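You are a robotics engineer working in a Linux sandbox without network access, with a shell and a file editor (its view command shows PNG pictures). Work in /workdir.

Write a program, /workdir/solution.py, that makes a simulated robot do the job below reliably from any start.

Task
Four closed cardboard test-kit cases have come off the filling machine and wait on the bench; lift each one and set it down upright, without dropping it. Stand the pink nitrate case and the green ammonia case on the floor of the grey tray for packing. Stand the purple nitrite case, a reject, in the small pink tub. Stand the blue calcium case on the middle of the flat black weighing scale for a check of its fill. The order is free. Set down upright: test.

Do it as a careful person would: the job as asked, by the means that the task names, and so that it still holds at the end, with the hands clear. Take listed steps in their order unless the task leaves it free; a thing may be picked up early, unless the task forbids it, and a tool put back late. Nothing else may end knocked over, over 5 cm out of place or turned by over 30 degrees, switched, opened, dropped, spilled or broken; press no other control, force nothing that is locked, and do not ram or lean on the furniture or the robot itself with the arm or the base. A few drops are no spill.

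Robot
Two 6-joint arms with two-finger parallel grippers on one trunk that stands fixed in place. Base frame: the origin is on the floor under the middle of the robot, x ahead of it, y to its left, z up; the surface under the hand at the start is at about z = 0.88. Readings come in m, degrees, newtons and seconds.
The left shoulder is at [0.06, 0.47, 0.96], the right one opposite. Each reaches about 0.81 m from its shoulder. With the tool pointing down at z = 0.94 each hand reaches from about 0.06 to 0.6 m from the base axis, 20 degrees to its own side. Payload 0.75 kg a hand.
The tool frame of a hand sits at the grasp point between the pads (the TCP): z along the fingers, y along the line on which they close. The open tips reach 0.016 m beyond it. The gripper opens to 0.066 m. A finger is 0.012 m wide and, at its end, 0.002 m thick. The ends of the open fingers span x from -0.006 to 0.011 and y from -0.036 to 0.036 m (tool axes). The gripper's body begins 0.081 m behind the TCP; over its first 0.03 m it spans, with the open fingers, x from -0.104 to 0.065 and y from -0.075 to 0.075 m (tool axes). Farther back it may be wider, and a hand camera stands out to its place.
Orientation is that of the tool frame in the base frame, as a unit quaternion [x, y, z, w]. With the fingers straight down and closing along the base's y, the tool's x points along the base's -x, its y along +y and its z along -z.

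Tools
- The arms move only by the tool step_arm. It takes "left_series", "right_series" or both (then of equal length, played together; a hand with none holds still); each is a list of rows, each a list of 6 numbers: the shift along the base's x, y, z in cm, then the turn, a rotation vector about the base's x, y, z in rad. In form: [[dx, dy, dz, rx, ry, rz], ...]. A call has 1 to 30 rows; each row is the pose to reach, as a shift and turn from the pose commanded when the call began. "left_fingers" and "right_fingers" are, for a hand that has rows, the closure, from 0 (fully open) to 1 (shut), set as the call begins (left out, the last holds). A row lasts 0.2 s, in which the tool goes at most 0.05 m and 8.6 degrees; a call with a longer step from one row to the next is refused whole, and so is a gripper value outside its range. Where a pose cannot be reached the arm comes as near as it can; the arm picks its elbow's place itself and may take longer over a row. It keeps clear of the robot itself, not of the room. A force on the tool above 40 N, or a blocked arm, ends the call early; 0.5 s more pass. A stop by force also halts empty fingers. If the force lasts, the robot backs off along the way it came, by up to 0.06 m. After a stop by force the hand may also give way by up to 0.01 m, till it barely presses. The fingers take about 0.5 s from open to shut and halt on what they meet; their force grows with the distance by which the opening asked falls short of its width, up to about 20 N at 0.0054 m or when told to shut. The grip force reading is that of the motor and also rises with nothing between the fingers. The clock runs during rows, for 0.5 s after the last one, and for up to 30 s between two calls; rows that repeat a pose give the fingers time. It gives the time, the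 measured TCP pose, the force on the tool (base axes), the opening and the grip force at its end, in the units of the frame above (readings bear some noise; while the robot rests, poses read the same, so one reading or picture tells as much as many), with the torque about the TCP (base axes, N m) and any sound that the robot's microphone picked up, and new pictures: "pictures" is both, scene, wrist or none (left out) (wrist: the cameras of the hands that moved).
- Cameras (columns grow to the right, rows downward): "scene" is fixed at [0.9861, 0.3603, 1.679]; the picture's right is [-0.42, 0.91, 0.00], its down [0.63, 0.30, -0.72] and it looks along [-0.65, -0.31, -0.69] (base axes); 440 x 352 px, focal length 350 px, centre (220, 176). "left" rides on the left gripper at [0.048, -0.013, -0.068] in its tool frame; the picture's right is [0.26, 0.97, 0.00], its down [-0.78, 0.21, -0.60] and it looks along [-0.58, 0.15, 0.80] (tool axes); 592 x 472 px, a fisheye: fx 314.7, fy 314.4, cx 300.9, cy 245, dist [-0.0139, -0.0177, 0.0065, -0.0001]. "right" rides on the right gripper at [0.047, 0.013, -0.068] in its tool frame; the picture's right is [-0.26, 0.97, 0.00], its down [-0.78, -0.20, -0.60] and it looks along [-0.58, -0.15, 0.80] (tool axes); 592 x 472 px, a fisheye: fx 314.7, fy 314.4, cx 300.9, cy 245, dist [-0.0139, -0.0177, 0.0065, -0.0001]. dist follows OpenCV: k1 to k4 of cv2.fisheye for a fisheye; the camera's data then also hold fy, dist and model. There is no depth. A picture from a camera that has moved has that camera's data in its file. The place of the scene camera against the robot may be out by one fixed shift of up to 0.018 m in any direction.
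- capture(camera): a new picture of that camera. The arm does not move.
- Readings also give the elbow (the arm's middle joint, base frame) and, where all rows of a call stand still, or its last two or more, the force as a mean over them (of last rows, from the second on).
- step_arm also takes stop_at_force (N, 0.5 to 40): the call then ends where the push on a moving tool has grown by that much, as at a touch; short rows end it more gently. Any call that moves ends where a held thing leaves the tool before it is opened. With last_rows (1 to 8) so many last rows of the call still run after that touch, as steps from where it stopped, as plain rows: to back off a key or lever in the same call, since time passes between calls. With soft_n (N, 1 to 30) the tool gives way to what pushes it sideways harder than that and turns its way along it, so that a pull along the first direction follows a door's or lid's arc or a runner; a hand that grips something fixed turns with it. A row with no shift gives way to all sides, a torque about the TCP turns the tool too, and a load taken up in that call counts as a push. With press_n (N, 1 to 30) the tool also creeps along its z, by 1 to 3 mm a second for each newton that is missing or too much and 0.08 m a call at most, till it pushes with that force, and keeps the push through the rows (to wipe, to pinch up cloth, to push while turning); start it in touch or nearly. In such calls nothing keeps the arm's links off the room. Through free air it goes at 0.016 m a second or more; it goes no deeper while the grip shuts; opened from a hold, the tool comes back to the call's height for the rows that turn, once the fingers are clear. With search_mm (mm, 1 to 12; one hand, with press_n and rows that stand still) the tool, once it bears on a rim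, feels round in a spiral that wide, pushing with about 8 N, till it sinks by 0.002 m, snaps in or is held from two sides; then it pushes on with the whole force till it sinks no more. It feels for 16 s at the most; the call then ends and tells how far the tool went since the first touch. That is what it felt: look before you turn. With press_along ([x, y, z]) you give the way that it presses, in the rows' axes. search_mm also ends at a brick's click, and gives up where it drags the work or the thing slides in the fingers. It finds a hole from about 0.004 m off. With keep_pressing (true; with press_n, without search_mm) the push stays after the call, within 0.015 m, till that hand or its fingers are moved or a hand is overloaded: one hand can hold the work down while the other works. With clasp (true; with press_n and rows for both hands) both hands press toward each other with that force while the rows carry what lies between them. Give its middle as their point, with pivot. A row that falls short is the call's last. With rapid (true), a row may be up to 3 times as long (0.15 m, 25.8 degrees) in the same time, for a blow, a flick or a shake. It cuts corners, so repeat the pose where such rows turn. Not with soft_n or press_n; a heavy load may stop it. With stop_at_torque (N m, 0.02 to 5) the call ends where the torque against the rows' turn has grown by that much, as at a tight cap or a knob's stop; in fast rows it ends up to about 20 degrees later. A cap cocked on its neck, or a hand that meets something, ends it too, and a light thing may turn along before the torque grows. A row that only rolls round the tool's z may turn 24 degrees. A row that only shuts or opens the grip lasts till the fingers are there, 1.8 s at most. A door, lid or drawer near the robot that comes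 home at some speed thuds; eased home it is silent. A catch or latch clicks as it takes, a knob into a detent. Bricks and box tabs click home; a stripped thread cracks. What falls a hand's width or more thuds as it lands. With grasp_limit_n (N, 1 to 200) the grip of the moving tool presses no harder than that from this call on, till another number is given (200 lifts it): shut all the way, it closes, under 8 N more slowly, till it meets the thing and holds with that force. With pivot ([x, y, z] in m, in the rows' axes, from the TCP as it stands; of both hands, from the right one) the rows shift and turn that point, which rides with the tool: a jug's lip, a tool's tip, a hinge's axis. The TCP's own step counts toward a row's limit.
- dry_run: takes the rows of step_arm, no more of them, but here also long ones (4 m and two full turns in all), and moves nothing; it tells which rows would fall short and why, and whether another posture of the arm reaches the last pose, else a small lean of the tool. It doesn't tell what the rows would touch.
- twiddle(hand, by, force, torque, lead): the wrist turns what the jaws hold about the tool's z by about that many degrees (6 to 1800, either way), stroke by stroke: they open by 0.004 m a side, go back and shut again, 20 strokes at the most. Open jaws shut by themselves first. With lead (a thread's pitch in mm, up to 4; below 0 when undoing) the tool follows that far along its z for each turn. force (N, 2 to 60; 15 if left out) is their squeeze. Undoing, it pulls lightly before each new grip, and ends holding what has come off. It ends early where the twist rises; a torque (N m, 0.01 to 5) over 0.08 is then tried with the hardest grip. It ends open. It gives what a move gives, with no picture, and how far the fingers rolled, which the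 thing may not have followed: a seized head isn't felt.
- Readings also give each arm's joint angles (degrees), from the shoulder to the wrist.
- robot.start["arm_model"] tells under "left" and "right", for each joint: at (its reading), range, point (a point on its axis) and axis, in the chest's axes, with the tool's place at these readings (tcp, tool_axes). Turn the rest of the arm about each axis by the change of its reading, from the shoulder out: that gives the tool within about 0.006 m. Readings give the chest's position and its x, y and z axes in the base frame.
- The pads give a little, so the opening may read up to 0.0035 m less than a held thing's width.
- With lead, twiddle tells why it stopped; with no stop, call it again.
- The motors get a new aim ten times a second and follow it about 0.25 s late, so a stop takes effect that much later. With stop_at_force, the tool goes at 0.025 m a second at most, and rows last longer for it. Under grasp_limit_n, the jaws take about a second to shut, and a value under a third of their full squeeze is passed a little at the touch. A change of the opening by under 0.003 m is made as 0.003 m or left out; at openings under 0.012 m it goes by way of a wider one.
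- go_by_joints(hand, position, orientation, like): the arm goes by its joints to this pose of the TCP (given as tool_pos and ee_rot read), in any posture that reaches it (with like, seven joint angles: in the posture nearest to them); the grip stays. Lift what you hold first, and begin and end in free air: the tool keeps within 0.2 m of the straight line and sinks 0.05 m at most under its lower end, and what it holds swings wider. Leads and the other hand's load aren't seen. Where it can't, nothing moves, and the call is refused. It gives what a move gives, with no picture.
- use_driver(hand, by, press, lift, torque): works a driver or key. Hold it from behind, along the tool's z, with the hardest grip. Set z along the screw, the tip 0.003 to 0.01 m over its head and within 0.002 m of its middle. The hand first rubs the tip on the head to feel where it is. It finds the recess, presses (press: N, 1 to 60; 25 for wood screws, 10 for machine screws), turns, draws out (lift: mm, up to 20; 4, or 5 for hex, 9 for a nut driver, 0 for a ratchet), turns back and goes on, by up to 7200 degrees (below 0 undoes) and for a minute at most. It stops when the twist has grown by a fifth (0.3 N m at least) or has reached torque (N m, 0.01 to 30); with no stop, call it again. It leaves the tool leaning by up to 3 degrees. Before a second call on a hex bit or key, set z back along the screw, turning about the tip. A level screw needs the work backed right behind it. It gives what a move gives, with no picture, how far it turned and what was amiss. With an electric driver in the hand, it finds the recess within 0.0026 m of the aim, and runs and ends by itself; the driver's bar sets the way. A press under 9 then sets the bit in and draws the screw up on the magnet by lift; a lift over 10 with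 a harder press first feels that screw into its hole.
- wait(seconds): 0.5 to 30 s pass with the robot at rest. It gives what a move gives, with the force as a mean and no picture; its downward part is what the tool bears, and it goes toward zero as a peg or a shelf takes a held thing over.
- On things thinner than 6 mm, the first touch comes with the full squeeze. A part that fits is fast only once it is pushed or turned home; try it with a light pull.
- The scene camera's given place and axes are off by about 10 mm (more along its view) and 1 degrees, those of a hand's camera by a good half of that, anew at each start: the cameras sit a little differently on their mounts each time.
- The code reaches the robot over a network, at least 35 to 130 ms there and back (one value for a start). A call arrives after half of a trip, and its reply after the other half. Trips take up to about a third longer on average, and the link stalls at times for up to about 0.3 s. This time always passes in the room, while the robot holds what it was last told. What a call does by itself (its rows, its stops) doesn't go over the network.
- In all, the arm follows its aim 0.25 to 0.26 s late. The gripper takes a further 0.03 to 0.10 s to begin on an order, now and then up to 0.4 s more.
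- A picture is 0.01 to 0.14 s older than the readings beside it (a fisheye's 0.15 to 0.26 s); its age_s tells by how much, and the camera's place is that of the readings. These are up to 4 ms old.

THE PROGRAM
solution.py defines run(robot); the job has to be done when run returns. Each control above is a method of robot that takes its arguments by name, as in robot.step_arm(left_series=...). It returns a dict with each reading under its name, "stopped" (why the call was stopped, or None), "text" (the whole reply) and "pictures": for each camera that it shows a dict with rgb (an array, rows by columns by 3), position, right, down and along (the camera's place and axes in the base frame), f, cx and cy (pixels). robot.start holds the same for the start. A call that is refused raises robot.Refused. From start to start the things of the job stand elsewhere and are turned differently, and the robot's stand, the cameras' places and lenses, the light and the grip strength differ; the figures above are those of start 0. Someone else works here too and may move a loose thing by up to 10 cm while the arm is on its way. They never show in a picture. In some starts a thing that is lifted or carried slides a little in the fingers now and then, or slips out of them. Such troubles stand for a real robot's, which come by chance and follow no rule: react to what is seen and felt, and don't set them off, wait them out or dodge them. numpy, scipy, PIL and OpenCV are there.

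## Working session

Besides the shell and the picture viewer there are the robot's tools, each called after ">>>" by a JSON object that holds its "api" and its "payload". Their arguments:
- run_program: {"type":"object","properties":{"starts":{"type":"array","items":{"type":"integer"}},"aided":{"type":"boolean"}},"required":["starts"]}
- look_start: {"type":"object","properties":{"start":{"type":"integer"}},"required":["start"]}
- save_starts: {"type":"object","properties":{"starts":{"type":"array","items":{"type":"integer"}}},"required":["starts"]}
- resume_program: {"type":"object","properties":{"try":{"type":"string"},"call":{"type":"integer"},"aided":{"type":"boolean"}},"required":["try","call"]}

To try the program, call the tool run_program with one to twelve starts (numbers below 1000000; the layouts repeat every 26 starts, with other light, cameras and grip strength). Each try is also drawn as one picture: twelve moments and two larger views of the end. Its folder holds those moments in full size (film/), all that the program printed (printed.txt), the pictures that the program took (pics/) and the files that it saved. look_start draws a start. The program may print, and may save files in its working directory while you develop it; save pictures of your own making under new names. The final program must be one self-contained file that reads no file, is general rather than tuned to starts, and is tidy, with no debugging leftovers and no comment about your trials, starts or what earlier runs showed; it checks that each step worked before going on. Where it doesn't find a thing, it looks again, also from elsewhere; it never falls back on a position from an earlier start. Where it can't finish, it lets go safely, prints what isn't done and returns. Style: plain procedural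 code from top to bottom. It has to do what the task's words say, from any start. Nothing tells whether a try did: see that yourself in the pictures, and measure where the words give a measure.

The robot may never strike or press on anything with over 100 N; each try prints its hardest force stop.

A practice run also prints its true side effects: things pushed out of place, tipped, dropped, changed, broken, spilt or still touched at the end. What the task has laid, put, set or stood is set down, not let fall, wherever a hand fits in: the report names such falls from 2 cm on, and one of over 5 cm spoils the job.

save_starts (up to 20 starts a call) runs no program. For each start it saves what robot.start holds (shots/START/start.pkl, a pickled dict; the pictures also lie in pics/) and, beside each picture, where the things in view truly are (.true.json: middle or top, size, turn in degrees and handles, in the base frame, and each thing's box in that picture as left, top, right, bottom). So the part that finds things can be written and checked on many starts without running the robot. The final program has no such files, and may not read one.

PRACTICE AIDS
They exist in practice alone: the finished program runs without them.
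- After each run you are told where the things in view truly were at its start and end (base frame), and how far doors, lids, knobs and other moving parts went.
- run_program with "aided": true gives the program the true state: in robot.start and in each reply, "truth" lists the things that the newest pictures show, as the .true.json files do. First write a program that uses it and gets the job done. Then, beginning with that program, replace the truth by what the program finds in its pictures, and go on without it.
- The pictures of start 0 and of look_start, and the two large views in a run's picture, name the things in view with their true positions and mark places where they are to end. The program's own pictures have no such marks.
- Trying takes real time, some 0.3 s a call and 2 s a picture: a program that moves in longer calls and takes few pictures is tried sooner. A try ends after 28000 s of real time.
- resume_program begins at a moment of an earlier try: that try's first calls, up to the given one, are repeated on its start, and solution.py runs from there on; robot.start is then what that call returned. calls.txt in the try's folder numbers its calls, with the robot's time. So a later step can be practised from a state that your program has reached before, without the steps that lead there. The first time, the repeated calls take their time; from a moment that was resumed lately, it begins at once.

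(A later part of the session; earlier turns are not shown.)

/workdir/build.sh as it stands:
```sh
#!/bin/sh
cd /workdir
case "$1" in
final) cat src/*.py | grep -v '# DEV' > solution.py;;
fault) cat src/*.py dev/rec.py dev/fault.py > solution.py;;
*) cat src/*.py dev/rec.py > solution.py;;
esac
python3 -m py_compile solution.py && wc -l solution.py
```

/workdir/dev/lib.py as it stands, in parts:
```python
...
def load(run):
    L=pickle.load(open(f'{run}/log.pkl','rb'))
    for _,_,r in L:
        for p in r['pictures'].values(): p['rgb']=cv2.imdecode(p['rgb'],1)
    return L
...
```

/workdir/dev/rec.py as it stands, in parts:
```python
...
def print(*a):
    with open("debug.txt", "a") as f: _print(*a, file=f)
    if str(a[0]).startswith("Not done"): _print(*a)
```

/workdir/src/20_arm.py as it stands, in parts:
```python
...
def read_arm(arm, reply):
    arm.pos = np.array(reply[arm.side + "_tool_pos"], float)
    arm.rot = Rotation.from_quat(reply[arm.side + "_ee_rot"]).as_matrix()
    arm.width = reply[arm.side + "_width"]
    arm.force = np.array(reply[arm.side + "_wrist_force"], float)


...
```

>>> {"api": "run_program", "payload": {"starts": [229,230,231,232,233,234]}}

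```text
start 229: the program ran to its end; ended at 520 s after 267 calls; force stops 1, the hardest at 40 N; side effects: none; picture: runs/023_start229/film.png
truly, at the start (base frame, m): nitrate test kit middle [0.361, -0.262, 0.94], turned 99.0 degrees; grey tray top [0.381, 0.033, 0.883], turned 85.0 degrees; ammonia test kit middle [0.287, 0.293, 0.94], turned -28.0 degrees; nitrite test kit middle [0.286, 0.382, 0.94], turned 170.0 degrees; pink tub top [0.425, 0.337, 0.883], turned -95.0 degrees; calcium test kit middle [0.494, -0.305, 0.94], turned 164.0 degrees; bench scale pan top [0.622, 0.05, 0.898], turned 90.0 degrees; grey tray middle [0.381, 0.033, 0.93], turned 85.0 degrees; pink tub middle [0.425, 0.337, 0.92], turned -95.0 degrees; pencil middle [0.53, -0.12, 0.884], turned 95.0 degrees; drill driver direction switch middle [0.621, 0.338, 1.044], slid to -0.005 (shut -0.005, open 0.005); drill driver middle [0.628, 0.344, 1.02], turned -15.0 degrees; assembly bench third drawer middle [0.445, -0.195, 0.768], slid to 0.0 (shut 0.0, open 0.34); drill driver trigger middle [0.634, 0.365, 1.033], slid to -0.0 (shut 0.0, open 0.008); assembly bench second drawer middle [0.445, 0.295, 0.768], slid to 0.0 (shut 0.0, open 0.34); bench scale middle [0.64, 0.05, 0.889], turned 90.0 degrees
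truly, at the end (base frame, m): nitrate test kit middle [0.354, -0.023, 0.944], turned -96.0 degrees; ammonia test kit middle [0.388, 0.11, 0.944], turned -5.0 degrees; nitrite test kit middle [0.427, 0.34, 0.944], turned 86.0 degrees; pink tub top [0.426, 0.335, 0.883], turned -95.0 degrees; calcium test kit middle [0.62, 0.05, 0.958], turned -130.0 degrees; pink tub middle [0.426, 0.335, 0.92], turned -95.0 degrees; drill driver direction switch middle [0.621, 0.338, 1.044], slid to -0.005 (shut -0.005, open 0.005); drill driver middle [0.628, 0.344, 1.02], turned -15.0 degrees; drill driver trigger middle [0.634, 0.365, 1.033], slid to -0.0 (shut 0.0, open 0.008); drill driver chuck middle [0.652, 0.432, 1.08], turned to 0.0 degrees (shut 0.0, open 360.0)
truly, parts that move: drill driver direction switch slides from -5 (shut) to 5 (open) mm: -5 at the start, -5 to -5 on the way, -5 at the end; assembly bench third drawer slides from 0 (shut) to 340 (open) mm: 0 at the start, 0 to 0 on the way, 0 at the end; drill driver trigger slides from 0 (shut) to 8 (open) mm: -0 at the start, -0 to -0 on the way, -0 at the end; assembly bench second drawer slides from 0 (shut) to 340 (open) mm: 0 at the start, 0 to 0 on the way, 0 at the end; drill driver chuck turns from 0 (shut) to 360 (open) degrees: 0 at the start, 0 to 0 on the way, 0 at the end; bench scale tare button slides from 0 (shut) to 2 (open) mm: -0 at the start, -0 to -0 on the way, -0 at the end; spare ball valve handle turns from 0 (shut) to 90 (open) degrees: 0 at the start, 0 to 0 on the way, 0 at the end; assembly bench fourth drawer slides from 0 (shut) to 340 (open) mm: 0 at the start, 0 to 0 on the way, 0 at the end

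start 230: the program ran to its end; ended at 527 s after 255 calls; force stops 0; side effects: none; picture: runs/023_start230/film.png
truly, at the start (base frame, m): nitrate test kit middle [0.408, -0.233, 0.94], turned 6.0 degrees; grey tray top [0.4, 0.0, 0.883], turned 90.0 degrees; ammonia test kit middle [0.3, 0.22, 0.94], turned 90.0 degrees; nitrite test kit middle [0.3, 0.34, 0.94], turned 90.0 degrees; pink tub top [0.441, 0.291, 0.883], turned 63.0 degrees; calcium test kit middle [0.452, -0.313, 0.94], turned 5.0 degrees; bench scale pan top [0.622, 0.0, 0.898], turned 90.0 degrees; grey tray middle [0.4, 0.0, 0.93], turned 90.0 degrees; pink tub middle [0.441, 0.291, 0.92], turned 63.0 degrees; drill driver direction switch middle [0.622, 0.288, 1.044], slid to -0.005 (shut -0.005, open 0.005); drill driver middle [0.628, 0.294, 1.02], turned -15.0 degrees; pencil middle [0.53, -0.17, 0.884], turned 95.0 degrees; drill driver trigger middle [0.634, 0.314, 1.033], slid to -0.0 (shut 0.0, open 0.008); assembly bench second drawer middle [0.445, 0.245, 0.768], slid to 0.0 (shut 0.0, open 0.34); drill driver chuck middle [0.652, 0.382, 1.08], turned to 0.0 degrees (shut 0.0, open 360.0); drill battery middle [0.633, 0.312, 0.905], turned -15.0 degrees
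truly, at the end (base frame, m): nitrate test kit middle [0.4, -0.06, 0.944], turned 1.0 degrees; grey tray top [0.401, 0.0, 0.883], turned 90.0 degrees; ammonia test kit middle [0.403, 0.056, 0.944], turned 180.0 degrees; nitrite test kit middle [0.442, 0.291, 0.944], turned -118.0 degrees; pink tub top [0.441, 0.291, 0.883], turned 62.0 degrees; calcium test kit middle [0.616, -0.003, 0.958], turned 51.0 degrees; pink tub middle [0.441, 0.291, 0.92], turned 62.0 degrees; drill driver direction switch middle [0.622, 0.288, 1.044], slid to -0.005 (shut -0.005, open 0.005); drill driver chuck middle [0.652, 0.382, 1.08], turned to 0.0 degrees (shut 0.0, open 360.0); drill driver middle [0.628, 0.294, 1.02], turned -15.0 degrees; drill driver trigger middle [0.634, 0.314, 1.033], slid to -0.0 (shut 0.0, open 0.008)
truly, parts that move: drill driver direction switch slides from -5 (shut) to 5 (open) mm: -5 at the start, -5 to -5 on the way, -5 at the end; drill driver trigger slides from 0 (shut) to 8 (open) mm: -0 at the start, -0 to -0 on the way, -0 at the end; assembly bench second drawer slides from 0 (shut) to 340 (open) mm: 0 at the start, 0 to 0 on the way, 0 at the end; drill driver chuck turns from 0 (shut) to 360 (open) degrees: 0 at the start, 0 to 0 on the way, 0 at the end; drill driver battery release button slides from 0 (shut) to 4 (open) mm: -0 at the start, -0 to -0 on the way, -0 at the end; spare ball valve handle turns from 0 (shut) to 90 (open) degrees: 0 at the start, 0 to 0 on the way, 0 at the end; bench scale tare button slides from 0 (shut) to 2 (open) mm: -0 at the start, -0 to -0 on the way, -0 at the end; assembly bench third drawer slides from 0 (shut) to 340 (open) mm: 0 at the start, 0 to 0 on the way, 0 at the end

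start 231: the program ran to its end; ended at 529 s after 256 calls; force stops 0; side effects: none; picture: runs/023_start231/film.png
truly, at the start (base frame, m): nitrate test kit middle [0.302, -0.274, 0.94], turned -172.0 degrees; grey tray top [0.4, -0.05, 0.883], turned 90.0 degrees; ammonia test kit middle [0.297, 0.184, 0.94], turned 126.0 degrees; nitrite test kit middle [0.339, 0.37, 0.94], turned -118.0 degrees; pink tub top [0.467, 0.211, 0.883], turned -172.0 degrees; calcium test kit middle [0.413, -0.356, 0.94], turned 95.0 degrees; bench scale pan top [0.622, -0.05, 0.898], turned 90.0 degrees; grey tray middle [0.4, -0.05, 0.93], turned 90.0 degrees; pink tub middle [0.467, 0.211, 0.92], turned -172.0 degrees; pencil middle [0.53, -0.22, 0.884], turned 95.0 degrees; drill driver direction switch middle [0.622, 0.238, 1.044], slid to -0.005 (shut -0.005, open 0.005); drill driver middle [0.628, 0.244, 1.02], turned -15.0 degrees; assembly bench third drawer middle [0.445, -0.295, 0.768], slid to 0.0 (shut 0.0, open 0.34); drill driver trigger middle [0.634, 0.264, 1.033], slid to -0.0 (shut 0.0, open 0.008); assembly bench second drawer middle [0.445, 0.195, 0.768], slid to 0.0 (shut 0.0, open 0.34); bench scale middle [0.64, -0.05, 0.889], turned 90.0 degrees
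truly, at the end (base frame, m): nitrate test kit middle [0.401, -0.105, 0.944], turned -179.0 degrees; ammonia test kit middle [0.398, 0.007, 0.944], turned 160.0 degrees; nitrite test kit middle [0.466, 0.207, 0.944], turned 8.0 degrees; calcium test kit middle [0.62, -0.048, 0.958], turned 61.0 degrees; pink tub middle [0.469, 0.211, 0.92], turned -172.0 degrees; drill driver chuck middle [0.652, 0.332, 1.08], turned to 0.0 degrees (shut 0.0, open 360.0); drill driver direction switch middle [0.622, 0.238, 1.044], slid to -0.005 (shut -0.005, open 0.005); drill driver trigger middle [0.634, 0.264, 1.033], slid to -0.0 (shut 0.0, open 0.008); drill driver middle [0.628, 0.244, 1.02], turned -15.0 degrees; pencil middle [0.53, -0.22, 0.884], turned 95.0 degrees
truly, parts that move: drill driver direction switch slides from -5 (shut) to 5 (open) mm: -5 at the start, -5 to -5 on the way, -5 at the end; assembly bench third drawer slides from 0 (shut) to 340 (open) mm: 0 at the start, 0 to 0 on the way, 0 at the end; drill driver trigger slides from 0 (shut) to 8 (open) mm: -0 at the start, -0 to -0 on the way, -0 at the end; assembly bench second drawer slides from 0 (shut) to 340 (open) mm: 0 at the start, 0 to 0 on the way, 0 at the end; drill driver chuck turns from 0 (shut) to 360 (open) degrees: 0 at the start, 0 to 0 on the way, 0 at the end; drill driver battery release button slides from 0 (shut) to 4 (open) mm: -0 at the start, -0 to -0 on the way, -0 at the end; spare ball valve handle turns from 0 (shut) to 90 (open) degrees: 0 at the start, 0 to 0 on the way, 0 at the end; assembly bench fourth drawer slides from 0 (shut) to 340 (open) mm: 0 at the start, 0 to 0 on the way, 0 at the end

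start 232: the program ran to its end; ended at 403 s after 219 calls; force stops 3, the hardest at 48 N; side effects: none; picture: runs/023_start232/film.png
truly, at the start (base frame, m): nitrate test kit middle [0.368, -0.274, 0.94], turned -177.0 degrees; grey tray top [0.367, -0.074, 0.883], turned -95.0 degrees; ammonia test kit middle [0.299, 0.18, 0.94], turned 150.0 degrees; nitrite test kit middle [0.378, 0.452, 0.94], turned 166.0 degrees; pink tub top [0.464, 0.263, 0.883], turned -2.0 degrees; calcium test kit middle [0.46, -0.303, 0.94], turned 94.0 degrees; bench scale pan top [0.622, 0.0, 0.898], turned 90.0 degrees; grey tray middle [0.367, -0.074, 0.93], turned -95.0 degrees; pink tub middle [0.464, 0.263, 0.92], turned -2.0 degrees; pencil middle [0.53, -0.17, 0.884], turned 95.0 degrees; assembly bench second drawer middle [0.445, 0.245, 0.768], slid to 0.0 (shut 0.0, open 0.34); drill driver direction switch middle [0.622, 0.288, 1.044], slid to -0.005 (shut -0.005, open 0.005); drill driver middle [0.628, 0.294, 1.02], turned -15.0 degrees; drill driver trigger middle [0.634, 0.314, 1.033], slid to -0.0 (shut 0.0, open 0.008); assembly bench third drawer middle [0.445, -0.245, 0.768], slid to 0.0 (shut 0.0, open 0.34); bench scale middle [0.64, 0.0, 0.889], turned 90.0 degrees
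truly, at the end (base frame, m): nitrate test kit middle [0.362, -0.133, 0.944], turned 175.0 degrees; ammonia test kit middle [0.374, -0.02, 0.944], turned 155.0 degrees; nitrite test kit middle [0.459, 0.266, 0.944], turned 179.0 degrees; calcium test kit middle [0.619, -0.006, 0.958], turned 54.0 degrees; pink tub middle [0.464, 0.263, 0.92], turned -2.0 degrees; drill driver direction switch middle [0.622, 0.288, 1.044], slid to -0.005 (shut -0.005, open 0.005); grey tray middle [0.368, -0.075, 0.93], turned -95.0 degrees; drill driver chuck middle [0.652, 0.382, 1.08], turned to 0.0 degrees (shut 0.0, open 360.0); drill driver middle [0.628, 0.294, 1.02], turned -15.0 degrees; drill driver trigger middle [0.634, 0.314, 1.033], slid to -0.0 (shut 0.0, open 0.008)
truly, parts that move: assembly bench second drawer slides from 0 (shut) to 340 (open) mm: 0 at the start, 0 to 0 on the way, 0 at the end; drill driver direction switch slides from -5 (shut) to 5 (open) mm: -5 at the start, -5 to -5 on the way, -5 at the end; drill driver trigger slides from 0 (shut) to 8 (open) mm: -0 at the start, -0 to -0 on the way, -0 at the end; assembly bench third drawer slides from 0 (shut) to 340 (open) mm: 0 at the start, 0 to 0 on the way, 0 at the end; drill driver chuck turns from 0 (shut) to 360 (open) degrees: 0 at the start, 0 to 0 on the way, 0 at the end; assembly bench fourth drawer slides from 0 (shut) to 340 (open) mm: 0 at the start, 0 to 0 on the way, 0 at the end; hot glue gun trigger slides from 0 (shut) to 12 (open) mm: -0 at the start, -0 to -0 on the way, -0 at the end; bench scale tare button slides from 0 (shut) to 2 (open) mm: -0 at the start, -0 to -0 on the way, -0 at the end

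start 233: the program ran to its end; ended at 465 s after 245 calls; force stops 1, the hardest at 40 N; side effects: none; picture: runs/023_start233/film.png
truly, at the start (base frame, m): nitrate test kit middle [0.327, -0.358, 0.94], turned -150.0 degrees; grey tray top [0.37, -0.009, 0.883], turned 105.0 degrees; ammonia test kit middle [0.309, 0.234, 0.94], turned 89.0 degrees; nitrite test kit middle [0.293, 0.434, 0.94], turned -52.0 degrees; calcium test kit middle [0.508, -0.355, 0.94], turned -165.0 degrees; bench scale pan top [0.622, 0.0, 0.898], turned 90.0 degrees; grey tray middle [0.37, -0.009, 0.93], turned 105.0 degrees; pencil middle [0.53, -0.17, 0.884], turned 95.0 degrees; pink tub middle [0.458, 0.339, 0.92], turned 3.0 degrees; assembly bench second drawer middle [0.445, 0.245, 0.768], slid to 0.0 (shut 0.0, open 0.34); assembly bench third drawer middle [0.445, -0.245, 0.768], slid to 0.0 (shut 0.0, open 0.34); drill driver direction switch middle [0.622, 0.288, 1.044], slid to -0.005 (shut -0.005, open 0.005); drill driver middle [0.628, 0.294, 1.02], turned -15.0 degrees; drill driver trigger middle [0.634, 0.314, 1.033], slid to -0.0 (shut 0.0, open 0.008); bench scale middle [0.64, 0.0, 0.889], turned 90.0 degrees
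truly, at the end (base frame, m): nitrate test kit middle [0.387, -0.065, 0.944], turned -165.0 degrees; ammonia test kit middle [0.355, 0.047, 0.944], turned -165.0 degrees; nitrite test kit middle [0.463, 0.339, 0.944], turned 3.0 degrees; calcium test kit middle [0.623, 0.003, 0.958], turned -139.0 degrees; pink tub middle [0.46, 0.339, 0.92], turned 3.0 degrees; drill driver direction switch middle [0.622, 0.288, 1.044], slid to -0.005 (shut -0.005, open 0.005); drill driver chuck middle [0.652, 0.382, 1.08], turned to 0.0 degrees (shut 0.0, open 360.0); drill driver middle [0.628, 0.294, 1.02], turned -15.0 degrees; drill driver trigger middle [0.634, 0.314, 1.033], slid to -0.0 (shut 0.0, open 0.008)
truly, parts that move: assembly bench second drawer slides from 0 (shut) to 340 (open) mm: 0 at the start, 0 to 0 on the way, 0 at the end; assembly bench third drawer slides from 0 (shut) to 340 (open) mm: 0 at the start, 0 to 0 on the way, 0 at the end; drill driver direction switch slides from -5 (shut) to 5 (open) mm: -5 at the start, -5 to -5 on the way, -5 at the end; drill driver trigger slides from 0 (shut) to 8 (open) mm: -0 at the start, -0 to -0 on the way, -0 at the end; drill driver chuck turns from 0 (shut) to 360 (open) degrees: 0 at the start, 0 to 0 on the way, 0 at the end; assembly bench fourth drawer slides from 0 (shut) to 340 (open) mm: 0 at the start, 0 to 0 on the way, 0 at the end; spare ball valve handle turns from 0 (shut) to 90 (open) degrees: 0 at the start, 0 to 0 on the way, 0 at the end; drill driver battery release button slides from 0 (shut) to 4 (open) mm: -0 at the start, -0 to -0 on the way, -0 at the end

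start 234: the program ran to its end; ended at 366 s after 186 calls; force stops 0; side effects: none; picture: runs/023_start234/film.png
truly, at the start (base frame, m): nitrate test kit middle [0.338, -0.251, 0.94], turned 117.0 degrees; grey tray top [0.388, -0.024, 0.883], turned -98.0 degrees; ammonia test kit middle [0.294, 0.249, 0.94], turned 170.0 degrees; nitrite test kit middle [0.329, 0.466, 0.94], turned 81.0 degrees; pink tub top [0.462, 0.285, 0.883], turned -11.0 degrees; calcium test kit middle [0.544, -0.343, 0.94], turned -102.0 degrees; bench scale pan top [0.622, 0.0, 0.898], turned 90.0 degrees; grey tray middle [0.388, -0.024, 0.93], turned -98.0 degrees; pink tub middle [0.462, 0.285, 0.92], turned -11.0 degrees; pencil middle [0.53, -0.17, 0.884], turned 95.0 degrees; assembly bench second drawer middle [0.445, 0.245, 0.768], slid to 0.0 (shut 0.0, open 0.34); drill driver direction switch middle [0.621, 0.288, 1.044], slid to -0.005 (shut -0.005, open 0.005); assembly bench third drawer middle [0.445, -0.245, 0.768], slid to 0.0 (shut 0.0, open 0.34); drill driver middle [0.628, 0.294, 1.02], turned -15.0 degrees; bench scale middle [0.64, 0.0, 0.889], turned 90.0 degrees; drill driver trigger middle [0.634, 0.315, 1.033], slid to -0.0 (shut 0.0, open 0.008)
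truly, at the end (base frame, m): nitrate test kit middle [0.38, -0.082, 0.944], turned -7.0 degrees; grey tray top [0.388, -0.024, 0.883], turned -98.0 degrees; ammonia test kit middle [0.397, 0.034, 0.944], turned 172.0 degrees; nitrite test kit middle [0.466, 0.285, 0.944], turned -11.0 degrees; calcium test kit middle [0.621, 0.001, 0.958], turned -119.0 degrees; bench scale pan top [0.622, 0.0, 0.898], turned 90.0 degrees; pink tub middle [0.464, 0.284, 0.92], turned -11.0 degrees; drill driver direction switch middle [0.621, 0.288, 1.044], slid to -0.005 (shut -0.005, open 0.005); drill driver middle [0.628, 0.294, 1.02], turned -15.0 degrees; drill driver chuck middle [0.652, 0.382, 1.08], turned to 0.0 degrees (shut 0.0, open 360.0); drill driver trigger middle [0.634, 0.315, 1.033], slid to -0.0 (shut 0.0, open 0.008)
truly, parts that move: assembly bench second drawer slides from 0 (shut) to 340 (open) mm: 0 at the start, 0 to 0 on the way, 0 at the end; drill driver direction switch slides from -5 (shut) to 5 (open) mm: -5 at the start, -5 to -5 on the way, -5 at the end; assembly bench third drawer slides from 0 (shut) to 340 (open) mm: 0 at the start, 0 to 0 on the way, 0 at the end; drill driver trigger slides from 0 (shut) to 8 (open) mm: -0 at the start, -0 to -0 on the way, -0 at the end; drill driver chuck turns from 0 (shut) to 360 (open) degrees: 0 at the start, 0 to 0 on the way, 0 at the end; hot glue gun trigger slides from 0 (shut) to 12 (open) mm: -0 at the start, -0 to -0 on the way, -0 at the end; hot glue gun power switch turns from -7 (shut) to 7 (open) degrees: -7 at the start, -7 to -7 on the way, -7 at the end; assembly bench fourth drawer slides from 0 (shut) to 340 (open) mm: 0 at the start, 0 to 0 on the way, 0 at the end
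```

```bash
cd /workdir && grep -v "down gap" runs/023_start232/debug.txt | cut -c1-170; python3 - <<'E'
import pickle,numpy as np
from types import SimpleNamespace
np.set_printoptions(suppress=True,precision=3,linewidth=220)
for run in ('023_start232','023_start229','023_start233','022_start214','022_start2002','022_start2026'):
    log=pickle.load(open(f'runs/{run}/log.pkl','rb')); n=0; prev=None
    for name,kw,r in log:
        if name=='tag': continue
        if name!='start': n+=1
        if r.get('stopped'):
            side='left' if 'left_series' in kw else 'right'
            print(run,n,side,len(kw[side+'_series']),np.round(kw[side+'_series'][-1],2),'from',prev[side+'_tool_pos'],'to',r[side+'_tool_pos'],'F',r[side+'_wrist_force'],'w',r[side+'_width'],'q',r[side+'_joint angles'],r['stopped'][:200])
        if 'clock' in r and 'left_tool_pos' in r: prev=r
E
```

```text
   found tray [ 0.368 -0.077  0.88 ] 86 958 1250.0
   found tub [0.464 0.263 0.88 ] 179 570 684.0
   found scale [ 0.641 -0.005  0.88 ] 0 237 340.0
   found nitrate [ 0.371 -0.277  0.88 ] 3 427 524.0
   found ammonia [0.299 0.177 0.88 ] 151 520 644.0
   found nitrite [0.377 0.455 0.88 ] 163 162 233.0
   found calcium [ 0.463 -0.307  0.88 ] 95 343 375.0
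  FAULT kind slide
calcium right 1.7 [ 0.873  0.028 -0.022] [ 0.463 -0.307  0.88   1.654] [ 0.623 -0.005  0.898  0.877] False
  close in 0.99 123
  close in 0.99 148
  closed 0.0443
   grip [ 49.9  28.1 -20.8] 10 1.0 70.0
  FAULT slide
   spot False 0.3 [ 0.624 -0.003  0.898  0.87 ]
   grip [ 60.   21.5 -20.7] 5 1.0 60.0
   spot False 0.3 [ 0.624 -0.003  0.898  1.054]
   eased gap 10.1 f -8.4
   grip [ 60.1  21.5 -20.9] 7 1.0 60.0
   eased gap 6.4 f -1.8
  FAULT kind goal_low
nitrite left 0.6 [0.349 0.028 0.   ] [0.378 0.453 0.88  6.036] [0.464 0.263 0.883 6.247] False
  close in 0.99 161
  close in 0.96 171
  closed 0.0443
   grip [19.5 30.1 -0.2] 2 0.88 133.0
   spot False 0.6 [0.464 0.263 0.883 6.237]
   grip [19.4 30.  -0.2] 4 0.87 133.0
  FAULT stale tub [0.011 0.069 0.   ] true [0.464 0.263 0.88 ] ['nitrite']
   spot False 6.0 [0.475 0.332 0.883 6.244]
   eased gap 48.7 f -8.2
   grip [20.1 34.   3.6] 2 0.46 120.0
  LOOK AGAIN {'tub'} nitrite
   found tub [0.466 0.264 0.88 ] -1 249 316.0
   spot False 5.8 [ 0.466  0.264  0.883 -0.016]
   grip [20.1 33.8  3.6] 2 0.45 120.0
   spot False 0.6 [ 0.466  0.264  0.883 -0.026]
   eased gap 18.1 f -0.3
   grip [20.  36.7  3.6] 2 0.45 119.0
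   eased gap -16.0 f 1.3
  FAULT kind drill
  FAULT drill [0.625 0.275 1.06 ]
ammonia left 0.7 [0.524 0.028 0.   ] [0.3   0.178 0.88  5.772] [ 0.372 -0.017  0.883  5.858] False
   MOVED {'drill'} {'drill': np.float64(0.34782608695652173)}
  FAILED False 0.0659
  LOOK AGAIN {'drill', 'ammonia'} None
   found ammonia [0.299 0.178 0.88 ] 152 456 586.0
  FAULT kind None
ammonia left 0.7 [0.524 0.028 0.   ] [0.299 0.178 0.88  5.786] [ 0.373 -0.017  0.883  5.856] False
  close in 0.99 142
  close in 0.97 151
  closed 0.0443
   grip [29.1 28.2  0.8] 0 0.96 101.0
   spot False 0.6 [ 0.372 -0.018  0.883  5.857]
   grip [29.1 28.2  0.9] 0 0.96 101.0
   spot False 0.6 [ 0.372 -0.018  0.883  5.858]
   eased gap 16.3 f 2.9
   grip [29.  28.2  0.9] 3 0.96 101.0
   eased gap 1.1 f 9.6
  FAULT kind slip_low
nitrate right 2.6 [ 0.349  0.028 -0.022] [ 0.371 -0.277  0.88   0.054] [ 0.362 -0.136  0.883  6.197] False
  close in 0.97 142
  close in 0.98 163
  closed 0.0443
  FAULT slip at [ 0.349 -0.279  0.987  0.056  0.321]
   grip [ 18.2  -5.6 -17.7] 13 0.9 148.0
   eased gap 0.4 f 0.1
  FAULT kind None
nitrate right 2.3 [0.349 0.02  0.   ] [ 0.37  -0.279  0.88   0.04 ] [ 0.363 -0.137  0.883  6.202] False
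  close in 0.99 147
  close in 0.96 166
  closed 0.0443
   grip [19.9 20.3  1. ] 3 0.9 147.0
   spot False 0.4 [ 0.363 -0.137  0.883  6.206]
   grip [20.5 20.6  1.2] 2 0.89 148.0
   spot False 0.4 [ 0.364 -0.137  0.883  6.202]
   eased gap 22.7 f 2.5
   grip [19.8 20.3  1.6] 0 0.9 145.0
   eased gap 1.3 f 14.0
023_start232 38 right 7 [ 0.07 -0.06  1.85  0.16 -0.1   0.2 ] from [0.6085, -0.0214, 1.0248] to [0.6105, -0.0206, 1.0091] F [-23.7, -17.1, -8.4] w 0.0443 q [34.9, 49.5, 0.0, 35.2, 20.6, 49.1, -27.8] stopped in row 5 (right hand): the force on the tool passed its limit at 40 N (the readings are from after the stop); the commanded pose is now the measured one
023_start232 69 left 6 [-0.03 -0.29 -3.45  0.02  0.07 -0.  ] from [0.4763, 0.3349, 1.0477] to [0.4785, 0.3323, 1.0155] F [-3.7, 1.6, -2.5] w 0.0443 q [20.5, 4.4, 0.0, 95.3, -5.7, 62.2, 19.5] stopped in row 6 (left hand): the force on the tool passed its limit at 48 N (the readings are from after the stop); the commanded pose is now the measured one
023_start232 71 left 4 [-0.21  0.01 -1.9   0.01  0.04  0.01] from [0.478, 0.3321, 1.0168] to [0.4784, 0.3326, 1.017] F [-3.6, 1.9, -0.3] w 0.0446 q [20.5, 2.8, 0.0, 97.4, -6.0, 59.1, 19.7] stopped in row 4 (left hand): the force on the tool passed its limit at 41 N (the readings are from after the stop); the commanded pose is now the measured one
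023_start229 138 right 3 [ 0.   -0.3   0.99  0.01 -0.01 -0.01] from [0.6008, 0.0387, 1.0231] to [0.6011, 0.0369, 1.0216] F [-15.4, -14.1, -5.8] w 0.0444 q [40.7, 53.4, 0.0, 29.7, 14.0, 40.1, -19.7] stopped in row 3 (right hand): the force on the tool passed its limit at 40 N (the readings are from after the stop); the commanded pose is now the measured one
023_start233 234 right 4 [ 0.    0.   -1.79  0.    0.    0.  ] from [0.6228, -0.0018, 1.0336] to [0.6223, -0.0029, 1.0193] F [-19.6, -16.2, -8.0] w 0.0444 q [39.4, 50.6, 0.0, 33.6, 1.9, 41.2, -0.6] stopped in row 4 (right hand): the force on the tool passed its limit at 40 N (the readings are from after the stop); the commanded pose is now the measured one
022_start214 66 right 3 [-0.06 -0.28  1.    0.02 -0.03  0.  ] from [0.6051, -0.0585, 1.0376] to [0.6044, -0.0573, 1.0174] F [-13.1, -8.7, -4.6] w 0.0444 q [36.3, 46.9, 0.0, 33.6, 3.5, 59.8, -5.1] stopped in row 3 (right hand): the force on the tool passed its limit at 40 N (the readings are from after the stop); the commanded pose is now the measured one
022_start2002 32 right 4 [ 0.    0.   -1.84  0.    0.    0.  ] from [0.6261, -0.0072, 1.0308] to [0.6263, -0.0068, 0.9993] F [11.9, 9.7, 3.6] w 0.0445 q [38.7, 51.7, 0.0, 34.5, 3.5, 40.6, 4.8] stopped in row 4 (right hand): the force on the tool passed its limit at 40 N (the readings are from after the stop); the commanded pose is now the measured one
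022_start2026 33 right 2 [ 0.   0.  -0.5  0.   0.   0. ] from [0.6053, -0.0201, 0.9934] to [0.6062, -0.0197, 0.9913] F [21.1, 15.7, 7.8] w 0.0442 q [36.4, 49.1, 0.0, 38.0, 15.2, 47.7, -22.0] stopped in row 2 (right hand): the force on the tool passed its limit at 40 N (the readings are from after the stop); the commanded pose is now the measured one
```

```bash
cd /workdir && sed -i 's/^    arm.force = np.array(reply\[arm.side + "_wrist_force"\], float)$/&  # DEV/' src/20_arm.py && ./build.sh final && grep -n "force\|print\|open(\|DEV\|note(\|truth\|pickle" solution.py; python3 - <<'E'
import ast,re
s=open('/workdir/solution.py').read(); t=ast.parse(s)
names=[n.name for n in t.body if isinstance(n,ast.FunctionDef)]
for n in t.body:
    if isinstance(n,ast.Assign):
        for x in ast.walk(n.targets[0]):
            if isinstance(x,ast.Name): names.append(x.id)
print('unused top-level',[n for n in set(names) if len(re.findall(r'\b'+n+r'\b',s))<2])
for f in t.body:
    if isinstance(f,ast.FunctionDef):
        st={x.id for x in ast.walk(f) if isinstance(x,ast.Name) and isinstance(x.ctx,ast.Store)}|{a.arg for a in f.args.args}
        ld={x.id for x in ast.walk(f) if isinstance(x,ast.Name) and isinstance(x.ctx,ast.Load)}
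        if st-ld-{'_'}: print(f.name,st-ld)
print('longest line',max(map(len,s.splitlines())))
E
diff dev/final_015.py solution.py; cp solution.py dev/final_024.py
```

```text
1367 solution.py
649:    The joints' friction can read as a force that stops a call, so the move is taken up again a few times.
1257:    The joints' friction hides a light touch from the force reading, but the hand then lags behind its steps.
1367:            print(f"Not done: the {name} case was not seen standing at its place, the {GOALS[name]}.")
unused top-level ['run']
longest line 125
33c33
< WOOD = np.array([1.145, 1.0, 0.755])
---
> WOOD = np.array([1.15, 1.0, 0.745])
148c148
<     """Gains that take out a camera's colour cast. Most of what is bright in the plane of the bench is wood."""
---
>     """Gains that take out a camera's colour cast, from the wood: what is warm, bright and not overexposed on the bench."""
154,155c154,156
<     colours = np.vstack(colours) + 1.0
<     bright = colours[(colours[:, 1] > np.median(colours[:, 1])) & (colours.max(1) < 250)]
---
>     colours = np.vstack([*colours, 128 * WOOD]) + 1.0
>     warm = colours[(colours.max(1) < 250) & (colours[:, 2] < 0.8 * colours[:, 1])]
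>     bright = warm[warm[:, 1] >= np.percentile(warm[:, 1], 30)]
172c173,174
<     plain = ramp(warmth, 0.23, 0.15) * (1 - coloured)
---
>     overexposed_wood = (rgb[..., 0] > 250) & (rgb[..., 2] < np.minimum(0.92 * rgb[..., 1] / gains[2], 235))
>     plain = ramp(warmth, 0.23, 0.15) * (1 - coloured) * ~overexposed_wood
489d490
<     arm.force = np.array(reply[arm.side + "_wrist_force"], float)
800a802,808
> def mistaken(views, thing):
>     """Whether another case's colour fills the outline of what was taken for this case."""
>     masks = [silhouette(view, thing) * view.usable for view in views]
>     cover = {name: sum((view.maps[name] * mask).sum() for view, mask in zip(views, masks)) for name in CASES}
>     return thing.name in CASES and cover[thing.name] < 0.5 * max(cover.values())
> 
> 
819,820c827,829
<     new = max(guesses, key=lambda guess: np.dot(support(views, [guess], others), (1, -0.3)))
<     if shows(views, new, others, 0.4):
---
>     guesses = [guess for guess in guesses if not mistaken(views, guess)]
>     new = max(guesses, key=lambda guess: np.dot(support(views, [guess], others), (1, -0.3)), default=None)
>     if new and shows(views, new, others, 0.4):
```

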